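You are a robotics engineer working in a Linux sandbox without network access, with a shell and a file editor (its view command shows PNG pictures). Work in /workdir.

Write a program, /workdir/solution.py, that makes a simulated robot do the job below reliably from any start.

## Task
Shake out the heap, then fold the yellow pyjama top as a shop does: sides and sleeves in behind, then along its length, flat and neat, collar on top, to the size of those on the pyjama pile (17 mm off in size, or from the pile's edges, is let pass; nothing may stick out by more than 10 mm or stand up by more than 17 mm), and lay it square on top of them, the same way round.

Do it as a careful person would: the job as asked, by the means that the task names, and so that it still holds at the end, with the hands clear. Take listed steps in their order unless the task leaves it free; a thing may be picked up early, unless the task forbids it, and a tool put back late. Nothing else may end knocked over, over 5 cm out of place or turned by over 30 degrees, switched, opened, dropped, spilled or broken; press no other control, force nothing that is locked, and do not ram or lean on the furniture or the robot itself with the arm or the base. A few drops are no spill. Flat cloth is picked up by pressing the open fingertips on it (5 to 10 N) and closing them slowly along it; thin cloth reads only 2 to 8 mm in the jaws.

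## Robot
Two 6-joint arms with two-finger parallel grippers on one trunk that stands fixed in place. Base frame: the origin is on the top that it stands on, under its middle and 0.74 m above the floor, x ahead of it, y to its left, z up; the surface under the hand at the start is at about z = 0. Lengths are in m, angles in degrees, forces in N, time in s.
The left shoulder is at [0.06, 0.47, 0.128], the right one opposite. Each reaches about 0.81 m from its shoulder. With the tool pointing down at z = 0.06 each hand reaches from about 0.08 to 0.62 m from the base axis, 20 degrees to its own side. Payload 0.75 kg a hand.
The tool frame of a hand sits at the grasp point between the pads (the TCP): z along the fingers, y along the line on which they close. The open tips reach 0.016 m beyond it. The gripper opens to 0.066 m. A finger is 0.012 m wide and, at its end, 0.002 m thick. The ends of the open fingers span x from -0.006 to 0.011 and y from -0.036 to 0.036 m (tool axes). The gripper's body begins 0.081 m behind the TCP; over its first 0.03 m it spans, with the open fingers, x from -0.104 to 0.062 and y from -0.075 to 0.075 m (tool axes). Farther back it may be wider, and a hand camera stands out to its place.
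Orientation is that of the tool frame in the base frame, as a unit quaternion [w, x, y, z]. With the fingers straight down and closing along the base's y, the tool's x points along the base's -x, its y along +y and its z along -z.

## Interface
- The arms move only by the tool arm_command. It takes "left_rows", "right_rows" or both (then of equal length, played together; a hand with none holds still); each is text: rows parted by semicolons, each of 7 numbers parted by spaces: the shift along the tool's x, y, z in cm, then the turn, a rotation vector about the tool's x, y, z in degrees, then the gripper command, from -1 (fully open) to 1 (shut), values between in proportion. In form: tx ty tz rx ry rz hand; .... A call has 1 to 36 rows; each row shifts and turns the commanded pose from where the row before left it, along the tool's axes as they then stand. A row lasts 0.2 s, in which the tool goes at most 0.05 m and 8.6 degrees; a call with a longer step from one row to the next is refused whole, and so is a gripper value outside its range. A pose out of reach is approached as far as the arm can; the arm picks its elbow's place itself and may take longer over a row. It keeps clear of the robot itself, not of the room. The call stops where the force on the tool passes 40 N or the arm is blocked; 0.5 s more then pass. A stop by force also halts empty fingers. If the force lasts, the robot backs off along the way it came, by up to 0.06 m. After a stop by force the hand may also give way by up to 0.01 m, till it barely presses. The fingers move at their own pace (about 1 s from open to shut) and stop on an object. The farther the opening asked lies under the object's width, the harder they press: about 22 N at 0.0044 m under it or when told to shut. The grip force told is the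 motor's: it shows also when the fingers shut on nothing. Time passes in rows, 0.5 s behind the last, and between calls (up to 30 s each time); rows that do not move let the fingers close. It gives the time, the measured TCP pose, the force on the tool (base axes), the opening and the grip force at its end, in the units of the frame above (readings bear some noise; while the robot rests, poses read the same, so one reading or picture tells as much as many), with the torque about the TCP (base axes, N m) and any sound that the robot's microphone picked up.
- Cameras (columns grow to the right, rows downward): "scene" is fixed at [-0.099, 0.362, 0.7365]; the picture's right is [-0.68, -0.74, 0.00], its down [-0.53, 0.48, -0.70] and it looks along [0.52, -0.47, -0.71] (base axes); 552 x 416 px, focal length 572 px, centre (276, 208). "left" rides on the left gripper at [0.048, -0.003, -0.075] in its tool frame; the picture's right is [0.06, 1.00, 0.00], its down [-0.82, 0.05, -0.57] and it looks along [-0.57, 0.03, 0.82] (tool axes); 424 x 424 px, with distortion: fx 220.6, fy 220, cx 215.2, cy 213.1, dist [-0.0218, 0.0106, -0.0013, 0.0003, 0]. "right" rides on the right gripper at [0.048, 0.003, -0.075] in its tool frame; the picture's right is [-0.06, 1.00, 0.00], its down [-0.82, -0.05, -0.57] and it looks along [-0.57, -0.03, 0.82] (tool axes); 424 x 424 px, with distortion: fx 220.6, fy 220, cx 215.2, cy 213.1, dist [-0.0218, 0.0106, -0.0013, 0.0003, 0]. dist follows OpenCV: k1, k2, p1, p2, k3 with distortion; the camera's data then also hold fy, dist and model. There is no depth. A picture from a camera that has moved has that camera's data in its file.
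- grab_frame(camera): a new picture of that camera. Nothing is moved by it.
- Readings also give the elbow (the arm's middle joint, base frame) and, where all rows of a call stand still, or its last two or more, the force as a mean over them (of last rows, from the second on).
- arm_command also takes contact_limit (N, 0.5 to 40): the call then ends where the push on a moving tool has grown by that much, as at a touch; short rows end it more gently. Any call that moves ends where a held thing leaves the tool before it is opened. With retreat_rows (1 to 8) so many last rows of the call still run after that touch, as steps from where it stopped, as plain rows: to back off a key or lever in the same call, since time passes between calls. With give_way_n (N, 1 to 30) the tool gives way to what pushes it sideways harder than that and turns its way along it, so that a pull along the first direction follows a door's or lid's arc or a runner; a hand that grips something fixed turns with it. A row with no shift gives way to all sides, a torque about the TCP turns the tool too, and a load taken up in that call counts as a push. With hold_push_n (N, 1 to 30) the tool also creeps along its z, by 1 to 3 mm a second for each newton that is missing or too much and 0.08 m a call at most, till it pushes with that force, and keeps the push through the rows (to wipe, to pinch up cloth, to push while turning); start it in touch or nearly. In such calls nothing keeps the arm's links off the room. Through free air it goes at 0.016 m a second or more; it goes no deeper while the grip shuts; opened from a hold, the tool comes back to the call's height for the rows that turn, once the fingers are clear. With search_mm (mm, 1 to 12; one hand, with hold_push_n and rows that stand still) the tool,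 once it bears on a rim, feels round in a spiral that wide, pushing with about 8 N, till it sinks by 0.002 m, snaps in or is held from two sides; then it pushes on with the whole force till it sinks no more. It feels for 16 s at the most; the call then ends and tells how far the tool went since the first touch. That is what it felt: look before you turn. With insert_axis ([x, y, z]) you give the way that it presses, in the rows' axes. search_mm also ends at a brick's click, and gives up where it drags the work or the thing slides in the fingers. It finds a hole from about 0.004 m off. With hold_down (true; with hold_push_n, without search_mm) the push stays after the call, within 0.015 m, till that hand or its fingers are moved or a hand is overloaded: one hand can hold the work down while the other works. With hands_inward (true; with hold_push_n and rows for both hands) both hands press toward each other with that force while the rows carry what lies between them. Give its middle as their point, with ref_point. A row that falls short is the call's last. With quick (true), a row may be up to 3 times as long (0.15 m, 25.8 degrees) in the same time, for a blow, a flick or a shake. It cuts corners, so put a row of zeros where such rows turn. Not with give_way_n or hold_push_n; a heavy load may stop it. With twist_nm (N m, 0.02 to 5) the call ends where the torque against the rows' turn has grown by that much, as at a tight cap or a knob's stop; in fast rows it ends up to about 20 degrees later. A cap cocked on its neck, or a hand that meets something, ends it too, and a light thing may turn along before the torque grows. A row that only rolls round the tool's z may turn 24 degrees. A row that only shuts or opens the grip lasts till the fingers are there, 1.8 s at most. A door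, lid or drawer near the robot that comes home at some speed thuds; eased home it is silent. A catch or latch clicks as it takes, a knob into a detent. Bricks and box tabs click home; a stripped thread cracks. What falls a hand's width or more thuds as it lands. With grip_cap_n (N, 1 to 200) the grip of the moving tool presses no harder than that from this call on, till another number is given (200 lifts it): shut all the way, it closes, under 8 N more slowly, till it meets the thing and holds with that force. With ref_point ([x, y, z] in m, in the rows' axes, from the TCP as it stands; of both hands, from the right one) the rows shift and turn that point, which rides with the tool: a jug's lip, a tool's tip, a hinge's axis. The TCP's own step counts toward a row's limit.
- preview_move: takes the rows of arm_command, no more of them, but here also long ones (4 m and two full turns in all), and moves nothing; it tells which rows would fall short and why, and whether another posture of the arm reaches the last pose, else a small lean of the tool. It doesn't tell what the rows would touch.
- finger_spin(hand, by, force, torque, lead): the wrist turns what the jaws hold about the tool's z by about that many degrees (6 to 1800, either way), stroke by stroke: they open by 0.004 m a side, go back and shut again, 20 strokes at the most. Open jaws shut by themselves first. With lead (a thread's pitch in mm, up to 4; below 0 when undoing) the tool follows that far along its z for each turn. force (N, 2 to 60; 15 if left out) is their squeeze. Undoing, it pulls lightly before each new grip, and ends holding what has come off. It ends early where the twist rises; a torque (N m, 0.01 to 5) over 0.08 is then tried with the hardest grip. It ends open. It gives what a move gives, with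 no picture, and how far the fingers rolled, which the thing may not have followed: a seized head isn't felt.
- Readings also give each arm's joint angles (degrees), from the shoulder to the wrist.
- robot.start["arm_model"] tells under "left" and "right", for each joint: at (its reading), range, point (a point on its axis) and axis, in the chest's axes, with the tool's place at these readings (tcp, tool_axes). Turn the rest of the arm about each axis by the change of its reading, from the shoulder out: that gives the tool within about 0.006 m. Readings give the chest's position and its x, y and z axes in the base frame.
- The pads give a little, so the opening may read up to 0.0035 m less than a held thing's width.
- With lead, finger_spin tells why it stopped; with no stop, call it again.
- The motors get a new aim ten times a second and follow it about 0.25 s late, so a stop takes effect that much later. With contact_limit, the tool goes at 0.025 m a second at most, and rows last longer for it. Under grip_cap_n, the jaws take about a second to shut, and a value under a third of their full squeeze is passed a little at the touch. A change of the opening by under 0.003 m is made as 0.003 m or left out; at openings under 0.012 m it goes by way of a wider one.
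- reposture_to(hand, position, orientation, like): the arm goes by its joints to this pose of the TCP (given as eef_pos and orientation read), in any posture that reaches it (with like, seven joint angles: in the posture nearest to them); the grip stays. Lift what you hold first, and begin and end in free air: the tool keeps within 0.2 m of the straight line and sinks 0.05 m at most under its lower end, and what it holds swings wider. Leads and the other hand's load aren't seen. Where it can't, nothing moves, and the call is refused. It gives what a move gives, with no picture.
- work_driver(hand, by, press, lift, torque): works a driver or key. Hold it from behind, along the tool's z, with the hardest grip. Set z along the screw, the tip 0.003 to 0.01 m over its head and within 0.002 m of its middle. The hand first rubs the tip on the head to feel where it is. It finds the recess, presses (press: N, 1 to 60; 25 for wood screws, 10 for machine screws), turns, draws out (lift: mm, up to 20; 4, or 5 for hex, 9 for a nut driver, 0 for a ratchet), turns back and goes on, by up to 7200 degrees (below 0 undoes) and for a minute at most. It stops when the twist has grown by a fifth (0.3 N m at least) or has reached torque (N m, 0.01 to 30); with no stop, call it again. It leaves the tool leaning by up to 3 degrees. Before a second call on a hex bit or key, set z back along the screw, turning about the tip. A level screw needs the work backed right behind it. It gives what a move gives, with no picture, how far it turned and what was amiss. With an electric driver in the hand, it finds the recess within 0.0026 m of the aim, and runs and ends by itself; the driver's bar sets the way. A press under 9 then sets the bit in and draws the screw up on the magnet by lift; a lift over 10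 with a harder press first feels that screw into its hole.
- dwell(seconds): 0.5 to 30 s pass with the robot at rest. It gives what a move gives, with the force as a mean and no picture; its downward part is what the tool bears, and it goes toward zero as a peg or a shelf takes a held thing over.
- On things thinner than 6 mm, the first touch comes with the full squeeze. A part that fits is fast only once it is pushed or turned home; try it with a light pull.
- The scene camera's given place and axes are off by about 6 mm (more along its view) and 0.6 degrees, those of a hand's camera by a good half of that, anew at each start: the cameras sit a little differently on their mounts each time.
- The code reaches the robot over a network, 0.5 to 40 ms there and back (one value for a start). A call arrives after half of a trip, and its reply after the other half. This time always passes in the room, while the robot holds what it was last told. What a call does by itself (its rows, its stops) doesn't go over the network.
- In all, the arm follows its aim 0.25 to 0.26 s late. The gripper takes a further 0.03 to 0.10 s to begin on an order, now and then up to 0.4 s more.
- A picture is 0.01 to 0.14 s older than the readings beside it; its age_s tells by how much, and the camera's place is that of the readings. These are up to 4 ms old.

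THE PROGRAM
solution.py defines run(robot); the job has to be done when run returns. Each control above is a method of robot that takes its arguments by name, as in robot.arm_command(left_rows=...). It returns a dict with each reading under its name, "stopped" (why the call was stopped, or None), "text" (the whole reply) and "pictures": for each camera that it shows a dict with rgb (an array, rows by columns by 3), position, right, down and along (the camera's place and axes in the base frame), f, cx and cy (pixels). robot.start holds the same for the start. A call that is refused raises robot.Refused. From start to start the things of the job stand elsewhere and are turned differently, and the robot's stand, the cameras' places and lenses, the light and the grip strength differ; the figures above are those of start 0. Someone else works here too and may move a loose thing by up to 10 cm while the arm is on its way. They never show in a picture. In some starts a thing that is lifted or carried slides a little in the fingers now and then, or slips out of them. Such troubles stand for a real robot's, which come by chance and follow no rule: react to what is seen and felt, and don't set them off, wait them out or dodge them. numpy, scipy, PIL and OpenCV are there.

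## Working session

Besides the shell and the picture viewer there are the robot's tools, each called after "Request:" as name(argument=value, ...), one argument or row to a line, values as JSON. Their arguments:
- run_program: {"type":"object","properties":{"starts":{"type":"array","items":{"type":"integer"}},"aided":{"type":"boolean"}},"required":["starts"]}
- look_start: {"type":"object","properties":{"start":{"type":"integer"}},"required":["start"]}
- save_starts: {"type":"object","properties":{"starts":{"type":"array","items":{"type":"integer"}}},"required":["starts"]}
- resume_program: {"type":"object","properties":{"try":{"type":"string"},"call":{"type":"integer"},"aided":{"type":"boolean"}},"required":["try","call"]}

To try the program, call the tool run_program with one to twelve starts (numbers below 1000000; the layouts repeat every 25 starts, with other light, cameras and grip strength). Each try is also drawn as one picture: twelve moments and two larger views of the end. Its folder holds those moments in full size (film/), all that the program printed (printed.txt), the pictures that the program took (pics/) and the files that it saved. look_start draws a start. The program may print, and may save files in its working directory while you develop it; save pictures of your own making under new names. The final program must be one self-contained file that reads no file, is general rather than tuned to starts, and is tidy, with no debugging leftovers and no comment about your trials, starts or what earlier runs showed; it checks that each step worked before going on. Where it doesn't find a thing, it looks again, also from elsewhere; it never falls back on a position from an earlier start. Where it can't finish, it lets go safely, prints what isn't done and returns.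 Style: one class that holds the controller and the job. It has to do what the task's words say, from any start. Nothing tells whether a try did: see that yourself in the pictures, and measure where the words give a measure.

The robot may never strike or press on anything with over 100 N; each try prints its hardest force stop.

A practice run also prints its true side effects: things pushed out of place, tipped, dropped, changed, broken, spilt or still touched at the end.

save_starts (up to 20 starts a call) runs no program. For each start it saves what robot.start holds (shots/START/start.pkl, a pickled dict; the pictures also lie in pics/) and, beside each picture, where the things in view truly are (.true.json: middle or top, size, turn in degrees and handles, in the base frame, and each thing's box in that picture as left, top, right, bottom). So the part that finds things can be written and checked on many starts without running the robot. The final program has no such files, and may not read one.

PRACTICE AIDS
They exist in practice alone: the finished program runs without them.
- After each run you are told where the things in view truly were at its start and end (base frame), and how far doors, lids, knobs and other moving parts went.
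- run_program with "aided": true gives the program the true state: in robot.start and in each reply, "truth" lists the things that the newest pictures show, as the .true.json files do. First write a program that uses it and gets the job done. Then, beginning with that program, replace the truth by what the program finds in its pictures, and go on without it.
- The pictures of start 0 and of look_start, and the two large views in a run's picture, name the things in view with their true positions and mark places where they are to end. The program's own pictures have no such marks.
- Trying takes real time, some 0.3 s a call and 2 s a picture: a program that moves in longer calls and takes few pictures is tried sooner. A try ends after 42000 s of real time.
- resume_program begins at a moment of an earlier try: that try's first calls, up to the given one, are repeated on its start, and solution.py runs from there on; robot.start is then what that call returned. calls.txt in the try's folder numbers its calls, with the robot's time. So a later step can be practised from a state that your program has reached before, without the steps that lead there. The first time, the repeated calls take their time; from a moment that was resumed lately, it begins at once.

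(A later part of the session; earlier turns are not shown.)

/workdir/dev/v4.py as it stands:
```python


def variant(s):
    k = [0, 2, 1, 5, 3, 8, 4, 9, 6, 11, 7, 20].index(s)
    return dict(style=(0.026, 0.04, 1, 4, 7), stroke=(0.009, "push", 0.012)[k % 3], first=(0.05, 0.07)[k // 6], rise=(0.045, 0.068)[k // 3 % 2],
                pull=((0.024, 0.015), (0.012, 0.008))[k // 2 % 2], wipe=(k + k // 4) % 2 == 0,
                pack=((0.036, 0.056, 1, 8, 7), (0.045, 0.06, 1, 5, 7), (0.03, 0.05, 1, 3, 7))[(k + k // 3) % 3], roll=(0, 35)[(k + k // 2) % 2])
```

```bash
cd /workdir/dev; ls -la; wc -l core_*.py job_*.py devrun.py v4.py; cat mk fk
```

```text
total 272
drwxr-xr-x 2 agent agent  4096 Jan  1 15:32 .
drwxr-xr-x 7 agent agent  4096 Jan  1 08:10 ..
-rw-r--r-- 1 agent agent  2084 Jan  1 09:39 ba.py
-rw-r--r-- 1 agent agent  2032 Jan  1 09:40 ba2.py
-rw-r--r-- 1 agent agent  3124 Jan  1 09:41 ba3.py
-rw-r--r-- 1 agent agent 12177 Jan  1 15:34 core_arm.py
-rw-r--r-- 1 agent agent 12062 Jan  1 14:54 core_arm_v3.py
-rw-r--r-- 1 agent agent  4845 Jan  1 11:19 core_cam.py
-rw-r--r-- 1 agent agent 10174 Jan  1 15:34 core_head.py
-rw-r--r-- 1 agent agent  4360 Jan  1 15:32 core_plan.py
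-rw-r--r-- 1 agent agent  8478 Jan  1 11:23 core_see.py
-rw-r--r-- 1 agent agent  3049 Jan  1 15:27 devrun.py
-rw-r--r-- 1 agent agent  1449 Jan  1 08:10 e1.py
-rw-r--r-- 1 agent agent  2498 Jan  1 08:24 e2.py
-rw-r--r-- 1 agent agent  2037 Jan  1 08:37 e3.py
-rw-r--r-- 1 agent agent  4047 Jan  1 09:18 e4.py
-rw-r--r-- 1 agent agent  1530 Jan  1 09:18 fake.py
-rw-r--r-- 1 agent agent  5693 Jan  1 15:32 fake2.py
-rwxr-xr-x 1 agent agent   210 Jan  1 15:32 fk
-rw-r--r-- 1 agent agent   777 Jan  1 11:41 gv.py
-rw-r--r-- 1 agent agent  2220 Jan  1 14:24 hm.py
-rw-r--r-- 1 agent agent 13289 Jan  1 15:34 job_cloth.py
-rw-r--r-- 1 agent agent  1690 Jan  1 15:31 job_pile.py
-rw-r--r-- 1 agent agent 10882 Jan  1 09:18 lib0.py
-rwxr-xr-x 1 agent agent   117 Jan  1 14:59 mk
-rw-r--r-- 1 agent agent  1327 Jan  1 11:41 mv.py
-rw-r--r-- 1 agent agent   614 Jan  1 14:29 piles.json
-rwxr-xr-x 1 agent agent   283 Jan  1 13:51 pn
-rw-r--r-- 1 agent agent  2549 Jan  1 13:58 push.py
-rw-r--r-- 1 agent agent  1751 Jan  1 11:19 tl.py
-rw-r--r-- 1 agent agent    32 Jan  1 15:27 v0.py
-rw-r--r-- 1 agent agent   289 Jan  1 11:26 v1.py
-rw-r--r-- 1 agent agent   521 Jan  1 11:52 v2.py
-rw-r--r-- 1 agent agent   520 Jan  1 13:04 v3.py
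-rw-r--r-- 1 agent agent   459 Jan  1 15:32 v4.py
-rw-r--r-- 1 agent agent  2786 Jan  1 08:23 vw.py
-rw-r--r-- 1 agent agent 11336 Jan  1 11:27 x1.py
-rw-r--r-- 1 agent agent 12833 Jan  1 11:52 x2.py
-rw-r--r-- 1 agent agent 11118 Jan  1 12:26 x3.py
-rw-r--r-- 1 agent agent 13109 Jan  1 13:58 xp.py
-rw-r--r-- 1 agent agent   710 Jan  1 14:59 xp2.py
  220 core_arm.py
  220 core_arm_v3.py
   90 core_cam.py
  234 core_head.py
   78 core_plan.py
  163 core_see.py
  210 job_cloth.py
   31 job_pile.py
   65 devrun.py
    7 v4.py
 1318 total
#!/bin/bash
cd /workdir/dev; cat core_head.py core_cam.py core_see.py core_plan.py core_arm.py "$@" > ../solution.py
#!/bin/bash
cd /workdir; python3 dev/fake2.py 0 1 2 3 4 5 > /tmp/a.txt 2>&1 & python3 dev/fake2.py 6 7 8 9 20 11 > /tmp/b.txt 2>&1; wait; cat /tmp/a.txt /tmp/b.txt | cut -c1-150 | uniq -w 25 | grep -v " real "
```

```bash
cd /workdir/dev; cat core_head.py core_cam.py
```

```text
"""Shakes out a crumpled pyjama top, folds it as a shop does and lays it on the pile."""
import itertools
import math

import cv2
import numpy as np
from scipy.ndimage import map_coordinates
from scipy.optimize import least_squares
from scipy.spatial.transform import Rotation

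cv2.setNumThreads(1)

HANDS = ("left", "right")
SIDE = {"left": 1.0, "right": -1.0}
UP = np.array([0.0, 0.0, 1.0])

# The arms: link lengths, the kink of the upper arm, joint ranges.
SHOULDER = {"left": np.array([0.06, 0.47, 0.128]), "right": np.array([0.06, -0.47, 0.128])}
UPPER_ARM, FOREARM, WRIST, KINK = 0.3059, 0.30, 0.20, 11.31
JOINT_LOW = np.array([-175.0, -104.0, 2.0, -175.0, 8.0, -175.0])
JOINT_HIGH = np.array([175.0, 70.0, 178.0, 175.0, 126.0, 175.0])
JOINT_SIGN = {"left": np.array([-1, 1, 1, -1, 1, -1]), "right": np.ones(6)}
TIP, FULL_OPENING, PRESS, MOST_ROLL = 0.016, 0.066, 7.0, 164.0
# Boxes (x, y and z ranges in tool axes) that enclose fingers, rail, camera mount and wrist.
GRIPPER = np.array([[(-0.012, 0.012), (-0.04, 0.04), (-0.08, 0.0)],
                    [(-0.035, 0.062), (-0.075, 0.075), (-0.112, -0.078)],
                    [(-0.125, 0.03), (-0.035, 0.035), (-0.17, -0.08)],
                    [(-0.04, 0.04), (-0.04, 0.04), (-0.24, -0.11)]])
GRIPPER_POINTS = np.vstack([np.stack(np.meshgrid(*(np.linspace(*r, n) for r, n in zip(box, (4, 4, 3)))), -1).reshape(-1, 3)
                            for box in GRIPPER])

# The workplace: walls ahead and on the left, the camera mast at the origin.
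WALL_X, WALL_Y, ELBOW_LIMIT, MAST_RADIUS, FOOT_RADIUS = 0.735, 0.60, 0.515, 0.055, 0.115
RIM = 0.012  # The rounded rim of a folded top, which does not show in its top's colour.

# The plan view of the table: rows run along x, columns along y.
CELL, PLAN_CORNER, PLAN_SHAPE = 0.002, np.array([-0.04, -0.60]), (388, 600)


def vec(*values):
    return np.array(values, float)


def unit(v):
    return np.asarray(v, float) / (np.linalg.norm(v) + 1e-12)


def heading_of(v):
    return math.degrees(math.atan2(v[1], v[0]))


def along(heading):
    return vec(math.cos(math.radians(heading)), math.sin(math.radians(heading)), 0.0)


def wrapped(degrees):
    return (degrees + 180.0) % 360.0 - 180.0


def turn(axis, degrees):
    return cv2.Rodrigues(unit(axis) * math.radians(degrees))[0]


def rotvec(R):
    return Rotation.from_matrix(R).as_rotvec()


def tool_axes(yaw, lean=0.0, toward=None):
    """Fingers down, closing across `yaw`, then leant so that they point toward a heading."""
    down = turn(UP, yaw) @ np.diag([-1.0, 1.0, -1.0])
    return turn(along((yaw if toward is None else toward) - 90.0), lean) @ down


def outward(hand, p):
    """Heading from the hand's shoulder to a point."""
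    return heading_of(np.asarray(p)[:2] - SHOULDER[hand][:2])


def forward_kinematics(hand, q):
    """TCP, tool axes, and a point and the direction of every joint's axis."""
    ahead, across = along(q[0]), along(q[0] + 90.0)
    upper, fore = math.radians(q[1] + KINK), math.radians(q[1] + q[2])
    elbow = SHOULDER[hand] + UPPER_ARM * (math.sin(upper) * ahead + math.cos(upper) * UP)
    forearm = math.sin(fore) * ahead + math.cos(fore) * UP
    wrist = elbow + FOREARM * forearm
    rolled = tool_axes(q[0], 180.0 - q[1] - q[2]) @ turn(UP, q[3])
    R = rolled @ turn((0, 1, 0), q[4]) @ turn(UP, q[5])
    points = np.array([SHOULDER[hand], SHOULDER[hand], elbow, wrist, wrist, wrist])
    return wrist + WRIST * R[:, 2], R, points, np.array([UP, across, across, forearm, rolled[:, 1], R[:, 2]])


def inverse_kinematics(hand, p, R):
    """Joint angles for a pose, or None where the arm is too short."""
    w = p - WRIST * R[:, 2] - SHOULDER[hand]
    d = np.linalg.norm(w)
    if not 0.1 < d < UPPER_ARM + FOREARM - 1e-4:
        return None
    upper = math.degrees(math.atan2(math.hypot(w[0], w[1]), w[2])
                         - math.acos((UPPER_ARM ** 2 + d * d - FOREARM ** 2) / (2 * UPPER_ARM * d)))
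    bend = 180.0 - math.degrees(math.acos((UPPER_ARM ** 2 + FOREARM ** 2 - d * d) / (2 * UPPER_ARM * FOREARM)))
    M = tool_axes(heading_of(w), 180.0 - upper - bend).T @ R
    wrist = np.degrees([math.atan2(M[1, 2], M[0, 2]), math.acos(np.clip(M[2, 2], -1, 1)), math.atan2(M[2, 1], -M[2, 0])])
    return vec(heading_of(w), upper - KINK, bend + KINK, *wrist)


def elbow_y(hand, q):
    return SHOULDER[hand][1] + UPPER_ARM * math.sin(math.radians(q[1] + KINK)) * math.sin(math.radians(q[0]))


def off_the_wall(hand, q):
    """Joint angles with the upper arm brought forward until the elbow clears the wall."""
    while elbow_y(hand, q) > ELBOW_LIMIT and q[1] < -KINK:
        q = q + (0, 1, -1, 0, 0, 0)
    return q


def feasible(hand, p, R, margin=1.0):
    """Whether the arm reaches the pose with room at its joints, clear of walls, mast and table."""
    q = inverse_kinematics(hand, p, R)
    if q is None or q[2] < KINK + 12 + 8 * margin or abs(q[3]) > 120:
        return False
    if np.any(q < JOINT_LOW + 4 + 3 * margin) or np.any(q > JOINT_HIGH - 4 - 3 * margin):
        return False
    if elbow_y(hand, q) > ELBOW_LIMIT - 0.008 * margin:
        return False
    body = GRIPPER_POINTS @ R.T + p
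    low = body[body[:, 2] < 0.16]
    return (body[:, 0].max() < WALL_X - 0.015 and body[:, 1].max() < WALL_Y - 0.02 and body[48:, 2].min() > 0.012
            and np.all(np.hypot(low[:, 0], low[:, 1]) > MAST_RADIUS + 0.01)
            and np.all(np.linalg.norm(low[:, :2] - SHOULDER[hand][:2], axis=1) > FOOT_RADIUS))


def leant_into_reach(hand, p, R, margin=1.0, roll=None):
    """The orientation nearest to R, leaning along the arm, in which the hand reaches p; the wrist goes on from `roll`."""
    axis = along(outward(hand, p) - 90.0)
    for lean in sorted(range(-60, 101, 2), key=abs):
        leant = turn(axis, lean) @ R
        q = inverse_kinematics(hand, p, leant)
        if q is not None:
            wanted = q[5] if roll is None else roll + wrapped(q[5] - roll)
            leant = leant @ turn(UP, np.clip(wanted, -MOST_ROLL, MOST_ROLL) - wanted)
            if feasible(hand, p, leant, margin):
                return leant
    raise RuntimeError(f"the {hand} hand cannot reach {np.round(p, 2)}")


def clearance(pose_a, pose_b):
    """Distance between two grippers."""
    nearest = np.inf
    for (p, R), (q, S) in ((pose_a, pose_b), (pose_b, pose_a)):
        local = ((GRIPPER_POINTS @ R.T + p - q) @ S)[:, None]
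        outside = np.maximum(0.0, np.maximum(GRIPPER[:, :, 0] - local, local - GRIPPER[:, :, 1]))
        nearest = min(nearest, np.linalg.norm(outside, axis=2).min())
    return nearest


def between(pose_a, pose_b, share):
    return (pose_a[0] + share * (pose_b[0] - pose_a[0]),
            pose_a[1] @ cv2.Rodrigues(share * rotvec(pose_a[1].T @ pose_b[1]))[0])


def rows_between(pose_a, pose_b, pace, degrees):
    return max(1, math.ceil(np.linalg.norm(pose_b[0] - pose_a[0]) / pace),
               math.ceil(np.degrees(np.linalg.norm(rotvec(pose_a[1].T @ pose_b[1]))) / degrees))


def reaching(hand, tips, R, roll=None):
    """The TCP pose that puts the fingertips at a point, leaning from R no more than the arm needs."""
    for _ in range(2):
        R = leant_into_reach(hand, tips - TIP * R[:, 2], R, roll=roll)
    return tips - TIP * R[:, 2], R


def pinch_axes(spots, goals=None, twist=0.0):
    """For each hand's (spot, heading of closing), the least leaning axes that keep both fingertips level and the hands apart.

    The wrists keep room to go on to their goals, turning by `twist` about the vertical.
    """
    choices = []
    for hand, (spot, heading) in spots.items():
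        options = []
        for yaw in (heading - 90.0, heading + 90.0):
            for lean in range(-50, 51, 5):
                R = tool_axes(yaw, lean)
                p = spot - TIP * R[:, 2]
                if feasible(hand, p, R) and feasible(hand, p + 0.05 * UP, R):
                    roll = inverse_kinematics(hand, p, R)[5]
                    later = roll - twist + outward(hand, goals[hand]) - outward(hand, p) if goals else roll
                    roll = max(abs(roll), abs(later))
                    options.append((abs(lean) + 0.2 * roll + 2 * max(0, roll - 155), p, R))
        choices.append(options)
    for choice in sorted(itertools.product(*choices), key=lambda choice: sum(option[0] for option in choice)):
        if len(choice) == 1 or clearance(choice[0][1:], choice[1][1:]) > 0.03:
            return {hand: option[2] for hand, option in zip(spots, choice)}
    raise RuntimeError("the cloth lies where the hands cannot pinch it")


def upright(R):
    """The axes with the fingers straight down that close in the same direction as R."""
    return tool_axes(heading_of(R[:, 1]) - 90.0)


def looking_at(hand, p, target, tilt=6.0, roll=0.0):
    """Tool axes that point the fingers from p at a target, rolled about them and tilted back."""
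    z = unit(target - p)
    x = -along(outward(hand, p))
    x = unit(x - z * (x @ z))
    return np.stack([x, np.cross(z, x), z], 1) @ turn(UP, roll) @ turn((0, 1, 0), tilt)


def view_pose(hand, p, target):
    """A pose at or near p from which the hand's camera has a target in its free view."""
    for _ in range(60):
        R = looking_at(hand, p, target)
        if feasible(hand, p, R):
            return p, R
        p = p + 0.01 * unit(vec(0.16, 0.34 * SIDE[hand], 0.3) - p)
    raise RuntimeError(f"the {hand} hand cannot look at {np.round(target, 2)}")


def bearing_views(hand, skip, count=13):
    """Poses that look at the table from places, tilts and rolls which differ widely."""
    poses = []
    for k in itertools.count(500 * skip):
        ahead, aside, high, tilt, roll = (0.5 + k * np.sqrt([2, 3, 5, 7, 11])) % 1
        target = vec(0.3, 0.04, 0.03) if hand == "left" or len(poses) % 2 else vec(0.38, -0.3, 0.0)
        p = vec(0.18 + 0.36 * ahead, SIDE[hand] * (0.42 * aside - 0.05), 0.2 + 0.22 * high)
        R = looking_at(hand, p, target, 25 * tilt - 3, 160 * roll - 80)
        if R[2, 2] < -0.6 and feasible(hand, p, R, 2):
            poses.append((roll, (p, R)))
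        if len(poses) == count:
            return [pose for _, pose in sorted(poses, key=lambda item: item[0])]


def camera_axes(picture):
    u, _, v = np.linalg.svd(np.stack([picture["right"], picture["down"], picture["along"]], 1))
    return u @ v


def lens(picture):
    K = np.array([[picture["f"], 0, picture["cx"]], [0, picture.get("fy", picture["f"]), picture["cy"]], [0, 0, 1]], float)
    return K, np.asarray(picture.get("dist", np.zeros(5)), float)


def sight_rays(picture, pixels):
    """Unit directions, in the camera's axes, of pixels."""
    flat = cv2.undistortPoints(np.asarray(pixels, float).reshape(-1, 1, 2), *lens(picture)).reshape(-1, 2)
    rays = np.c_[flat, np.ones(len(flat))]
    return rays / np.linalg.norm(rays, axis=1, keepdims=True)


def finger_mask(picture):
    """The pixels that the open fingers hide in a hand camera's picture."""
    mask = np.zeros(picture["rgb"].shape[:2], np.uint8)
    if "dist" in picture:
        cv2.fillPoly(mask, [np.array([(160, 150), (0, 188), (0, 424), (80, 424), (165, 195)]),
                            np.array([(278, 150), (424, 188), (424, 424), (345, 424), (275, 195)])], 1)
    return mask


def features(picture):
    """Sight rays and descriptors of the picture's distinct spots, the black robot left out."""
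    rgb = picture["rgb"]
    value = cv2.GaussianBlur(rgb.max(2), (0, 0), 2)
    hidden = cv2.dilate((value < 0.42 * np.median(value)).astype(np.uint8), np.ones((7, 7), np.uint8)) | finger_mask(picture)
    spots, described = cv2.SIFT_create(700, contrastThreshold=0.012).detectAndCompute(
        cv2.cvtColor(rgb, cv2.COLOR_RGB2GRAY), 255 * (1 - hidden))
    if len(spots) < 2:
        return np.zeros((0, 3)), np.zeros((0, 128), np.float32)
    return sight_rays(picture, [s.pt for s in spots]), np.sqrt(described / (described.sum(1, keepdims=True) + 1e-9))


def corrected_camera(picture, errors):
    """Place and axes of a camera, given the errors of its mount and of its arm's joint readings."""
    position, axes = np.asarray(picture["position"], float), picture["axes"]
    mount_turn = cv2.Rodrigues(errors[6:9])[0]
    if picture["camera"] == "scene":
        return position + errors[9:], mount_turn @ axes
    p, R = forward_kinematics(picture["camera"], picture["joints"])[:2]
    q, S = forward_kinematics(picture["camera"], picture["joints"] + np.degrees(errors[:6]))[:2]
    return q + S @ (R.T @ (position - p) + errors[9:]), S @ mount_turn @ R.T @ axes


def calibrate(pictures):
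    """Errors of joints and mounts that make the sight rays to matching spots meet; and the rays that do, per camera."""
    found = [features(picture) for picture in pictures]
    matcher, pairs = cv2.BFMatcher(), []
    for i, (rays_i, described_i) in enumerate(found):
        for j, (rays_j, described_j) in enumerate(found[:i]):
            if min(len(rays_i), len(rays_j)) < 2 or np.linalg.norm(pictures[i]["position"] - pictures[j]["position"]) < 0.02:
                continue
            good = [m for m, second in matcher.knnMatch(described_i, described_j, k=2) if m.distance < 0.78 * second.distance]
            if len(good) >= 6:
                pairs += [(i, j, *rays_i[m.queryIdx], *rays_j[m.trainIdx]) for m in good]
    if not pairs:
        raise RuntimeError("the cameras show nothing to take their bearings from")
    pairs = np.array(pairs)
    first, second = pairs[:, 0].astype(int), pairs[:, 1].astype(int)
    cameras = HANDS + ("scene",)
    owner = np.array([cameras.index(picture["camera"]) for picture in pictures])
    arm_spread = [0.02, 0.01, 0.01] + [0.06] * 3 + [0.005] * 3 + [0.003] * 3
    spread = np.array(arm_spread * 2 + [1e-6] * 6 + [0.008] * 3 + [0.006] * 3)

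    def misses(x):
        placed = [corrected_camera(picture, x.reshape(3, 12)[k]) for picture, k in zip(pictures, owner)]
        positions, axes = np.array([c[0] for c in placed]), np.array([c[1] for c in placed])
        a = np.einsum("nij,nj->ni", axes[first], pairs[:, 2:5])
        b = np.einsum("nij,nj->ni", axes[second], pairs[:, 5:8])
        base = positions[first] - positions[second]
        normal_a, normal_b = np.cross(base, a), np.cross(base, b)
        return (a * normal_b).sum(1) / np.sqrt((normal_a ** 2).sum(1) + (normal_b ** 2).sum(1) + 1e-12)

    x = np.zeros(len(spread))
    for scale in [0.06] * 3 + [0.03] * 3 + [0.012] * 3 + [0.006] * 3 + [0.003] * 5:
        miss = misses(x)
        weight = 0.3 / scale ** 2 / (1 + (miss / scale) ** 2) ** 2
        slopes = np.stack([(misses(x + 1e-6 * step) - miss) / 1e-6 for step in np.eye(len(x))], 1)
        x -= np.linalg.solve(slopes.T @ (slopes * weight[:, None]) + np.diag(spread ** -2.0),
                             slopes.T @ (weight * miss) + x / spread ** 2)
    meet = np.abs(misses(x)) < 0.004
    support = {camera: int(np.sum(meet & ((owner[first] == k) | (owner[second] == k)))) for k, camera in enumerate(cameras)}
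    return dict(zip(cameras, x.reshape(3, 12))), support
```

```bash
cd /workdir/dev; cat core_see.py core_plan.py
```

```text
def cells_to_table(cells):
    """Table coordinates of OpenCV points (column, row) of the plan view."""
    return PLAN_CORNER + CELL * np.asarray(cells, float).reshape(-1, 2)[:, ::-1]


def project(picture, points):
    """Pixels of points and their distance ahead of the camera."""
    local = (np.asarray(points, np.float32) - picture["place"].astype(np.float32)) @ picture["view"].astype(np.float32)
    depth = np.maximum(local[..., 2], 1e-3)
    x, y = np.clip(local[..., 0] / depth, -1.6, 1.6), np.clip(local[..., 1] / depth, -1.6, 1.6)
    K, (k1, k2, p1, p2, k3) = lens(picture)
    r2 = x * x + y * y
    radial = 1 + r2 * (k1 + r2 * (k2 + r2 * k3))
    u = K[0, 0] * (x * radial + 2 * p1 * x * y + p2 * (r2 + 2 * x * x)) + K[0, 2]
    v = K[1, 1] * (y * radial + p1 * (r2 + 2 * y * y) + 2 * p2 * x * y) + K[1, 2]
    return np.stack([u, v], -1).astype(np.float32), depth


def plan_points(height, step=1):
    rows, columns = np.mgrid[:PLAN_SHAPE[0]:step, :PLAN_SHAPE[1]:step]
    return np.stack([PLAN_CORNER[0] + CELL * rows, PLAN_CORNER[1] + CELL * columns, np.full(rows.shape, height)], -1)


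def colour_layers(picture):
    """Per pixel, from 0 to 1: yellow cloth, the pile's top, white print, and not hidden by the robot.

    Colours are judged against the wood of the table in the same picture.
    """
    def chroma(blur):
        smooth = cv2.GaussianBlur(picture["rgb"].astype(np.float32), (0, 0), blur)
        log = np.log(smooth + 3)
        return np.stack([log[..., 0] - log[..., 1], log[..., 1] - log[..., 2], smooth.max(2)], -1)

    fine, coarse, fingers = chroma(0.7), chroma(1.6), finger_mask(picture)
    on_table = cv2.remap(coarse * (1 - fingers)[..., None], project(picture, plan_points(0.0, 3))[0], None, cv2.INTER_NEAREST)
    warm = on_table[(on_table[..., 0] > 0.08) & (on_table[..., 1] > 0.2) & (on_table[..., 2] > 35)]
    if len(warm) < 50:
        return np.zeros(fingers.shape + (4,), np.float32)
    tint = warm[:, 1] - warm[:, 0]
    wood = np.median(warm[tint < np.percentile(tint, 15) + 0.16], 0)
    red, yellow = fine[..., 0] - wood[0], fine[..., 1] - wood[1]
    neutral = (np.abs(coarse[..., 0] - wood[0] + 0.25) < 0.22) & (np.abs(coarse[..., 1] - wood[1] + 0.42) < 0.25)
    robot = (neutral & (coarse[..., 2] < 0.55 * wood[2])) | (coarse[..., 2] < 0.2 * wood[2])
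    hidden = cv2.dilate(cv2.morphologyEx(robot.astype(np.uint8), cv2.MORPH_OPEN, np.ones((5, 5), np.uint8)) | fingers,
                        np.ones((7, 7), np.uint8))
    cloth = np.clip((yellow - red - 0.05) / 0.26, 0, 1) * (red > -0.3) * (yellow > 0)
    pile = np.clip((-red - 0.2) / 0.35, 0, 1) * np.clip((yellow + 0.8) / 0.2, 0, 1)
    white = (yellow < -0.25) & (red > -0.42) & (fine[..., 2] > 0.85 * wood[2])
    return np.stack([cloth, pile, white, 1 - hidden], -1).astype(np.float32)


def plan_views(pictures, height):
    """Each picture's colour layers laid on a level plane, and how much each cell of it counts."""
    points, layers, weights = plan_points(height), [], []
    for picture in pictures:
        pixels, depth = project(picture, points)
        flat = cv2.remap(picture["layers"], pixels, None, cv2.INTER_LINEAR)
        steep = (picture["place"][2] - height) / np.linalg.norm(points - picture["place"], axis=2)
        layers.append(flat[..., :3])
        weights.append((flat[..., 3] > 0.99) * np.clip(steep - 0.35, 0, 1) ** 2 / depth ** 2)
    return np.array(layers), np.array(weights, np.float32)


def plan(pictures, height):
    """The blended plan view: layers for cloth, pile and print, and where anything was seen."""
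    layers, weights = plan_views(pictures, height)
    total = weights.sum(0)
    return (layers * weights[..., None]).sum(0) / (total[..., None] + 1e-9), total > 0


def largest_patch(mask):
    """The largest connected part of a mask, with its holes filled."""
    mask = cv2.morphologyEx(mask.astype(np.uint8), cv2.MORPH_OPEN, np.ones((3, 3), np.uint8))
    contours = cv2.findContours(mask, cv2.RETR_EXTERNAL, cv2.CHAIN_APPROX_NONE)[0]
    patch = np.zeros(mask.shape, np.uint8)
    if contours:
        cv2.drawContours(patch, [max(contours, key=cv2.contourArea)], -1, 1, cv2.FILLED)
    return patch


def outline(patch):
    """Points on the table round a patch."""
    contours = cv2.findContours(patch, cv2.RETR_EXTERNAL, cv2.CHAIN_APPROX_NONE)[0]
    if not contours:
        raise RuntimeError("the cloth is not to be seen")
    return cells_to_table(max(contours, key=len))


def cloth_patch(pictures, height):
    """The yellow top in plan, its print included, and the area of the print that shows."""
    layers = plan(pictures, height)[0]
    yellow = largest_patch(layers[..., 0] > 0.5)
    hull = cv2.fillConvexPoly(np.zeros_like(yellow), cv2.convexHull(cv2.findNonZero(yellow)), 1) if yellow.any() else yellow
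    white = cv2.morphologyEx((layers[..., 2] > 0.5).astype(np.uint8), cv2.MORPH_OPEN, np.ones((3, 3), np.uint8)) & hull
    return largest_patch(cv2.morphologyEx(yellow | white, cv2.MORPH_CLOSE, np.ones((3, 3), np.uint8))), white


def footprint(pictures, height=0.006):
    """The part of the table that a heap covers from all sides."""
    layers, weights = plan_views(pictures, height)
    bare = ((np.maximum(layers[..., 0], layers[..., 2]) < 0.3) * weights).sum(0)
    return largest_patch(bare < 0.12 * weights.sum(0))


def distance_field(patch):
    """A function that tells how far points lie outside a patch (below zero: inside)."""
    field = cv2.distanceTransform(1 - patch, cv2.DIST_L2, 5) - cv2.distanceTransform(patch, cv2.DIST_L2, 5)
    field = CELL * (field - 0.5 * np.sign(field))
    return lambda points: map_coordinates(field, ((np.asarray(points)[:, :2] - PLAN_CORNER) / CELL).T, order=1, mode="nearest")


def tip_of(patch, point, radius=0.035):
    """The direction in which the cloth spreads from a point of its outline."""
    near = cells_to_table(cv2.findNonZero(patch)) - point
    return unit(vec(*near[np.linalg.norm(near, axis=1) < radius].mean(0), 0.0))


def spot(end, length, aside, height=0.0):
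    """A point given by its distance from a square end, along the cloth and to the left of that."""
    return end["middle"] + length * along(end["heading"]) + aside * along(end["heading"] + 90) + height * UP


def seen_from(end, points):
    """Distances of table points from a square end, along the cloth and to the left of that."""
    return (np.asarray(points)[..., :2] - end["middle"][:2]) @ np.stack([along(end["heading"]), along(end["heading"] + 90)], 1)[:2]


def square_end(patch, width, depth, near=None):
    """The end of a patch that is most like the end of a strip of this width, with straight sides `depth` long.

    Gives its middle, the heading into the cloth, its width, and the share of its edges that lie as they should.
    """
    distance = distance_field(patch)
    across, down = np.linspace(-0.45, 0.45, 31), np.linspace(0.012, depth, 20)

    def misses(x):
        end = {"middle": vec(x[0], x[1], 0), "heading": 1000 * x[2]}
        return distance(np.vstack([spot(end, 0.0, x[3] * across[:, None])] + [spot(end, down[:, None], side * x[3] / 2) for side in (-1, 1)]))

    edge = outline(patch)
    centre = cells_to_table(cv2.findNonZero(patch)).mean(0)
    corners = cv2.approxPolyDP(cv2.convexHull(edge.astype(np.float32)), 0.004, True).reshape(-1, 2)
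    guesses = []
    for a, b in itertools.permutations(corners.astype(float), 2):
        heading = heading_of(b - a) + 90
        if 0.6 * width < np.linalg.norm(b - a) < 1.25 * width and along(heading)[:2] @ (centre - a) > 0:
            if near is None or abs(wrapped(heading - near)) < 35:
                guesses.append(vec(*(a + b) / 2, heading / 1000, np.linalg.norm(b - a)))
    fits = []
    for x in sorted(guesses, key=lambda x: np.minimum(np.abs(misses(x)), 0.03).sum())[:6]:
        for scale in (0.01, 0.003):
            x = least_squares(misses, x, loss="cauchy", f_scale=scale, x_scale=0.01, diff_step=1e-3, max_nfev=25).x
        fit = np.mean(1 / (1 + (misses(x) / 0.007) ** 4))
        fits.append((fit - 2 * abs(x[3] - width), {"middle": vec(x[0], x[1], 0), "heading": wrapped(1000 * x[2]), "width": x[3], "fit": fit}))
    return max(fits, key=lambda item: item[0])[1] if fits else None


def length_of(end, patch, half_width):
    """How far a patch reaches from its square end, within a band round its middle."""
    local = seen_from(end, outline(patch))
    return local[np.abs(local[:, 1]) < half_width, 0].max() + CELL / 2


def pile_in(pictures):
    """The pile's top: its middle, the heading of its collar, its size and its outline."""
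    layers = plan(pictures, 0.04)[0]
    patch = largest_patch(layers[..., 1] > 0.5)
    moon = cv2.findNonZero(patch * (layers[..., 2] > 0.5).astype(np.uint8))
    if moon is None:
        return None
    end = square_end(patch, 0.18, 0.17, heading_of(cells_to_table(cv2.findNonZero(patch)).mean(0) - cells_to_table(moon).mean(0)))
    if end is None:
        return None
    length = length_of(end, patch, 0.09)
    return dict(end, middle=spot(end, length / 2, 0), length=length + RIM, width=end["width"] + RIM, outline=outline(patch))


def slid(pile, way, share=1.0):
    """The pile after a share of a way: (distance to its left, its turn, the angle by which it goes aslant)."""
    distance, twist, slant = share * way[0], share * way[1], way[2]
    chord = distance * np.sinc(twist / 360) * along(pile["heading"] + 90 + twist / 2 + slant)
    return dict(pile, middle=pile["middle"] + chord, heading=pile["heading"] + twist)


def way_to(pile, goal):
    """The way that comes nearest to bringing the pile to a goal pose."""
    ahead, aside = seen_from(pile, goal["middle"])
    distance = math.copysign(math.hypot(ahead, aside), aside)
    twist = np.clip(wrapped(goal["heading"] - pile["heading"]), -320 * abs(distance), 320 * abs(distance))
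    return distance / np.sinc(twist / 360), twist, np.clip(wrapped(-2 * heading_of((aside, ahead)) - twist) / 2, -28, 28)


def pushing_point(way):
    """Where, along the pile's side, a push makes it take a way."""
    distance, twist, slant = way
    return 0.014 * math.radians(twist) / distance + math.copysign(0.1, distance) * math.tan(math.radians(slant))


def pushing(hand, pile, way, first, last, leans):
    """Fingertip poses that steer the pile between two shares of a way, or None if the hand cannot follow."""
    side, point = -math.copysign(1, way[0]), np.clip(pushing_point(way), -0.065, 0.045)
    stages = [(slid(pile, way, first), 0.036)] + [(slid(pile, way, share), 0.008) for share in np.linspace(first, last, 6)]
    for lean, yaw in itertools.product(leans, (90, -90)):
        poses = [(spot(stage, point, side * (pile["width"] / 2 + gap), 0.008),
                  tool_axes(stage["heading"] + yaw, lean, stage["heading"] - 90 * side)) for stage, gap in stages]
        if all(feasible(hand, p - TIP * R[:, 2], R) for p, R in poses):
            if np.ptp([inverse_kinematics(hand, p - TIP * R[:, 2], R)[5] for p, R in poses]) < 180:
                return poses
    return None


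def pushes(pile, way):
    """The hands and their poses that slide the pile, in one push or two; None if they cannot.

    Fingers that lean well back touch the lowest top alone, so that the others ride on it.
    """
    for leans, share in itertools.product(((30, 35, 25, 40, 45, 50), (20, 15, 10)), (0.0, 0.4, 0.6, 0.25)):
        rest = pushing("right", pile, way, share, 1.0, leans)
        first = rest and share and pushing("left", pile, way, 0.0, share, (30, 40, 50, 58))
        if rest and (first or not share):
            return [(hand, poses) for hand, poses in (("left", first), ("right", rest)) if poses]
    return None


def way_into_reach(pile, cloth):
    """The way on which to slide the pile so that both hands reach it, short of the cloth and with a way back."""
    options = []
    for way in itertools.product(np.arange(0.03, 0.36, 0.015), range(-60, 61, 5), (0, -12, 12, -24, 24)):
        there = slid(pile, way)
        room = np.hypot(*np.maximum(0, np.abs(seen_from(there, cloth)) - (pile["length"] / 2, pile["width"] / 2)).T).min()
        first, last = (spot(there, ahead, 0.075) - SHOULDER["left"] for ahead in (0.135, -0.1))
        reach = max(np.hypot(*first[:2]), np.hypot(*last[:2]) + 0.02)
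        if room > 0.025 and last[0] > 0.04 and reach < 0.78 and there["middle"][1] < cloth[:, 1].min() and abs(pushing_point(way)) < 0.075:
            options.append((10 * max(0, reach - 0.71) + 10 * max(0, 0.08 - last[0]) + 0.5 * way[0]
                            + 0.0015 * abs(way[1]) / way[0] + 0.012 * abs(way[2]), way))
    for _, way in sorted(options):
        if pushes(pile, way) and pushes(slid(pile, way), way_to(slid(pile, way), pile)):
            return way
    raise RuntimeError("the pile cannot be brought within reach of both hands")
```

```bash
cd /workdir/dev; cat core_arm.py job_pile.py
```

```text
class Job:
    """Drives the two arms and their cameras through the job."""

    def __init__(self, robot):
        self.robot, self.reply = robot, robot.start
        self.errors = {camera: np.zeros(12) for camera in HANDS + ("scene",)}
        self.sent = {hand: self.reading(hand) for hand in HANDS}
        self.opening = {hand: FULL_OPENING for hand in HANDS}
        self.pressed = set()

    # ---- Arms. Plans are made in true poses; the arms are told, and read, poses that carry their joints' errors.

    def reading(self, hand):
        return vec(*self.reply[hand + "_eef_pos"]), Rotation.from_quat(np.roll(self.reply[hand + "_orientation"], -1)).as_matrix()

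    def with_errors(self, hand, pose, sign):
        q = inverse_kinematics(hand, *pose)
        return pose if q is None else forward_kinematics(hand, q + sign * np.degrees(self.errors[hand][:6]))[:2]

    def aim(self, hand):
        """The true pose that the hand was last sent to."""
        return self.with_errors(hand, self.sent[hand], 1)

    def tips(self, hand):
        """Where the fingertips truly are."""
        p, R = self.with_errors(hand, self.reading(hand), 1)
        return p + TIP * R[:, 2]

    def gap(self, hand):
        return self.reply[hand + "_finger_gap"]

    def send(self, paths, **options):
        """Plays a list of true poses with openings per hand; returns why it was stopped, if it was."""
        reach = 3 if options.get("quick") else 1
        rows, ends = {hand: [] for hand in paths}, {hand: [] for hand in paths}
        last = {hand: self.sent[hand] for hand in paths}
        for steps in zip(*paths.values()):
            goals = {hand: self.with_errors(hand, step[:2], -1) for hand, step in zip(paths, steps)}
            parts = max(rows_between(last[hand], goals[hand], 0.0495 * reach, 8.5 * reach) for hand in paths)
            for hand, step in zip(paths, steps):
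                for p, R in [between(last[hand], goals[hand], k / parts) for k in range(1, parts + 1)]:
                    q, S = last[hand]
                    numbers = (*(100 * (p - q) @ S), *np.degrees(rotvec(S.T @ R)), 1 - 2 * step[2] / FULL_OPENING)
                    rows[hand].append(" ".join(f"{number:.4f}" for number in numbers))
                    ends[hand].append(((p, R), step[2]))
                    last[hand] = p, R
        for first in range(0, max(map(len, rows.values())), 36):
            self.reply = self.robot.arm_command(**{hand + "_rows": "; ".join(rows[hand][first:first + 36]) for hand in paths}, **options)
            for hand in paths:
                self.sent[hand], self.opening[hand] = ends[hand][first:first + 36][-1]
            if self.reply["stopped"]:
                self.sent.update({hand: self.reading(hand) for hand in paths})
                return self.reply["stopped"]
        return None

    def route(self, legs, start=None):
        """Poses, row by row, along straight legs; raises where an arm cannot follow or the hands come too near.

        A leg maps hands to (fingertip position, axes, opening), and may hold a "pace" (m a row) and a least number of "rows".
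        """
        hands = [hand for hand in HANDS if any(hand in leg for leg in legs)]
        now = {hand: (start or {}).get(hand) or (*self.aim(hand), self.opening[hand]) for hand in HANDS}
        paths = {hand: [] for hand in hands}
        for leg in legs:
            goals = dict(now)
            rolls = {hand: inverse_kinematics(hand, *now[hand][:2])[5] for hand in hands}
            for lean in range(0, 45, 4):
                for hand in set(hands) & set(leg):
                    tips, R, opening = leg[hand]
                    goals[hand] = (*reaching(hand, tips, turn(along(-90 * SIDE[hand] - 90), lean) @ R, rolls[hand]), opening)
                if clearance(goals["left"][:2], goals["right"][:2]) > 0.03:
                    break
            count = max(leg.get("rows", 1), *(rows_between(now[hand], goals[hand], leg.get("pace", 0.047), 8.2 * max(1, leg.get("pace", 0) / 0.05))
                                              for hand in hands))
            for hand in hands:
                for k in range(1, count + 1):
                    p, R = between(now[hand], goals[hand], k / count)
                    R = leant_into_reach(hand, p, R, 0.2, rolls[hand])
                    rolls[hand] = inverse_kinematics(hand, p, R)[5]
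                    paths[hand].append((p, R, goals[hand][2]))
            now = goals
        if not self.apart(paths):
            raise RuntimeError("the hands would meet")
        return paths

    def apart(self, paths):
        count = max(map(len, paths.values()))
        left, right = (paths.get(hand) or [self.aim(hand)] * count for hand in HANDS)
        return all(np.linalg.norm(a[0] - b[0]) > 0.45 or clearance(a[:2], b[:2]) > 0.015 for a, b in zip(left, right))

    def move(self, *legs, **options):
        return self.send(self.route(legs), **options)

    def swing(self, goals):
        """Takes empty hands through free air, by their joints, to (TCP, axes, opening)."""
        ends = {hand: (inverse_kinematics(hand, *self.aim(hand)), inverse_kinematics(hand, *goal[:2])) for hand, goal in goals.items()}

        def poses(hand, count):
            return [forward_kinematics(hand, off_the_wall(hand, q))[:2] for q in np.linspace(*ends[hand], count + 1)]

        count = max(1, *(math.ceil(1.05 * sum(rows_between(a, b, 0.00495, 0.85) for a, b in zip(way, way[1:])) / 10)
                         for way in (poses(hand, 4) for hand in goals)))
        paths = {hand: [(*pose, goals[hand][2]) for pose in poses(hand, count)[1:]] for hand in goals}
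        if len(paths) == 2 and not self.apart(paths):
            first = next((hand for hand in HANDS if self.apart({hand: paths[hand]})), None)
            if first is None:
                raise RuntimeError("the hands would meet")
            self.swing({first: goals[first]})
            return self.swing({hand: goals[hand] for hand in goals if hand != first})
        stopped = self.send(paths)
        if stopped:
            raise RuntimeError(f"a hand was held up on its way: {stopped}")
        for hand in goals:
            if hand in self.pressed or np.linalg.norm(self.reading(hand)[0] - self.sent[hand][0]) > 0.02:
                self.settle(hand)

    # ---- Cameras.

    def take(self, camera):
        picture = dict(self.robot.grab_frame(camera=camera)["pictures"][camera], camera=camera)
        picture["position"], picture["axes"] = vec(*picture["position"]), camera_axes(picture)
        if camera in HANDS:
            picture["joints"] = vec(*self.reply[camera + "_joint angles"])[[0, 1, 3, 4, 5, 6]] * JOINT_SIGN[camera]
        return picture

    def placed(self, picture):
        picture["place"], picture["view"] = corrected_camera(picture, self.errors[picture["camera"]])
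        picture["layers"] = colour_layers(picture)
        return picture

    def view_from(self, views):
        """Pictures from poses (TCP, axes) of one hand or both."""
        self.swing({hand: (*pose, FULL_OPENING) for hand, pose in views.items()})
        return [self.take(hand) for hand in views]

    def park(self, *hands):
        self.swing({hand: (*view_pose(hand, vec(0.33, 0.33 * SIDE[hand], 0.34), vec(0.33, 0.0, 0.0)), FULL_OPENING) for hand in hands})

    def settle(self, hand):
        """Restates the hand's aim outright, as pressing shifts it by an amount that is not told."""
        p, R = self.sent[hand]
        self.reply = self.robot.reposture_to(hand=hand, position=p.tolist(), orientation=np.roll(Rotation.from_matrix(R).as_quat(), 1).tolist(),
                                             like=list(self.reply[hand + "_joint angles"]))
        self.pressed.discard(hand)

    def take_bearings(self):
        """Looks at the table from many sides, and finds the errors of the joints from what the pictures have in common."""
        pictures = []
        for rounds in range(3):
            for hand in HANDS:
                self.park(*HANDS)
                for pose in bearing_views(hand, rounds):
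                    pictures += self.view_from({hand: pose})
                pictures.append(self.take("scene"))
            self.errors, support = calibrate(pictures)
            if min(support[hand] for hand in HANDS) > 500:
                return [self.placed(picture) for picture in pictures if picture["camera"] in HANDS]
        raise RuntimeError("the cameras show too little to take their bearings from")

    def survey(self, centre, radius=0.25, level=0.0):
        """Pictures of the table round a centre, by both hands."""
        pictures, height = [], min(0.38, level + 0.05 + 1.3 * radius)
        for ahead, across in ((-1, -0.3), (0, 0.3), (1, 0.0)):
            pictures += self.view_from({
                hand: view_pose(hand, vec(centre[0] - 0.03 + 0.4 * ahead * radius, centre[1] + (0.09 + 0.32 * radius) * SIDE[hand], height),
                                vec(centre[0] + 0.55 * ahead * radius, centre[1] - across * radius * SIDE[hand], level))
                for hand in HANDS})
        return [self.placed(picture) for picture in pictures]

    # ---- Taking hold of cloth and letting it go.

    def pinch(self, grasps, style=None, least=0.0015):
        """Presses the open fingertips on the cloth at its edge and closes them along it, deeper in after a miss.

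        A grasp is (point of the edge, direction into the cloth, axes). Returns how far from the edge each hand holds.
        """
        first, opening, sweep, tilt, press = style or self.v["style"]
        poses = {hand: (edge + (first - opening / 2) * inward, turn(np.cross(inward, UP), tilt) @ R) for hand, (edge, inward, R) in grasps.items()}
        self.swing({hand: (*reaching(hand, p + 0.13 * UP, R), opening) for hand, (p, R) in poses.items()})
        self.move({hand: (p + 0.03 * UP, R, opening) for hand, (p, R) in poses.items()})
        depths = {}
        for hand, (centre, R) in poses.items():
            inward, across = grasps[hand][1], np.cross(UP, grasps[hand][1])
            for deeper, aside in ((0, 0), (0.004, 0.004), (0.008, -0.004), (0.013, 0)):
                tips = centre + deeper * inward + aside * across
                self.move({hand: (tips + 0.02 * UP, R, opening)}, {"rows": 2, hand: (tips + 0.003 * UP, R, opening)})
                self.press_and_close(hand, sweep * opening / 2 * inward, press)
                self.note("PINCH", self.stage, hand, (first, opening, sweep, tilt, press), deeper, self.gap(hand))
                if self.gap(hand) >= least:
                    depths[hand] = first + deeper
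                    break
                self.move({hand: (self.here(hand)[0], R, 0.02)}, {hand: (self.here(hand)[0] + 0.02 * UP, R, 0.02)})
            else:
                raise RuntimeError("the fingers get no hold on the cloth")
        return depths

    def press_and_close(self, hand, shift, press):
        (p, R), opening = self.aim(hand), self.opening[hand]
        path = [(p, R, opening)] * 5 + [(p + min(k, 6) / 6 * shift, R, opening * max(0, 1 - (k - 1) / 6)) for k in range(1, 9)]
        self.pressed.add(hand)
        if self.send({hand: path}, hold_push_n=press, insert_axis=(-R[2]).round(4).tolist()):
            self.send({hand: [(*self.aim(hand), 0.0)]})
        else:
            p, R = self.sent[hand]
            self.sent[hand] = vec(p[0], p[1], self.reading(hand)[0][2] - 0.005), R

    def holds(self, *hands):
        return all(self.gap(hand) > 0.0008 for hand in hands)

    def here(self, hand):
        """The fingertips' place and the axes that the hand was last sent to."""
        p, R = self.aim(hand)
        return p + TIP * R[:, 2], R

    def let_go(self, aways, opening=0.035, rise=0.04):
        """Opens the fingers and draws them away and up."""
        now = {hand: self.here(hand) for hand in aways}
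        self.move({hand: (p, R, opening) for hand, (p, R) in now.items()},
                  {"rows": 2, "pace": 0.02, **{hand: (p + aways[hand] + rise * UP, R, opening) for hand, (p, R) in now.items()}},
                  {hand: (p + aways[hand] + 0.12 * UP, R, opening) for hand, (p, R) in now.items()})

    # ---- The pile.

    def look_down(self, centre, level):
        """Pictures by the right hand from all round a place that is too far for the left."""
        pictures = []
        for offset in ((-0.1, 0.0), (0.0, 0.09), (-0.02, -0.1), (0.05, 0.0)):
            pictures += self.view_from({"right": view_pose("right", vec(centre[0] + offset[0], centre[1] + offset[1], level + 0.25),
                                                           vec(centre[0], centre[1], level))})
        return [self.placed(picture) for picture in pictures]

    def find_pile(self, near):
        pile = pile_in(self.keep("pile", self.look_down(near, 0.04)))
        self.note("pile", {k: v for k, v in pile.items() if k != "outline"})
        return pile

    def slide(self, pile, way):
        """Slides the pile along an arc, with two open fingertips against its side."""
        planned = pushes(pile, way)
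        if planned is None:
            raise RuntimeError("the hands cannot get behind the pile")
        for hand, poses in planned:
            self.park(*HANDS)
            (start, first), (goal, last) = poses[0], poses[-1]
            back = unit(poses[-2][0] - goal)
            self.swing({hand: (*reaching(hand, start + 0.14 * UP, first), FULL_OPENING)})
            self.move({hand: (start + 0.02 * UP, first, FULL_OPENING)}, {"rows": 2, hand: (start, first, FULL_OPENING)})
            self.move(*({"pace": 0.014, hand: (p, R, FULL_OPENING)} for p, R in poses[1:]))
            self.glance("pushed")
            self.move({hand: (goal + 0.025 * back + 0.01 * UP, last, FULL_OPENING)}, {hand: (goal + 0.03 * back + 0.14 * UP, last, FULL_OPENING)})
        return slid(pile, way)
```

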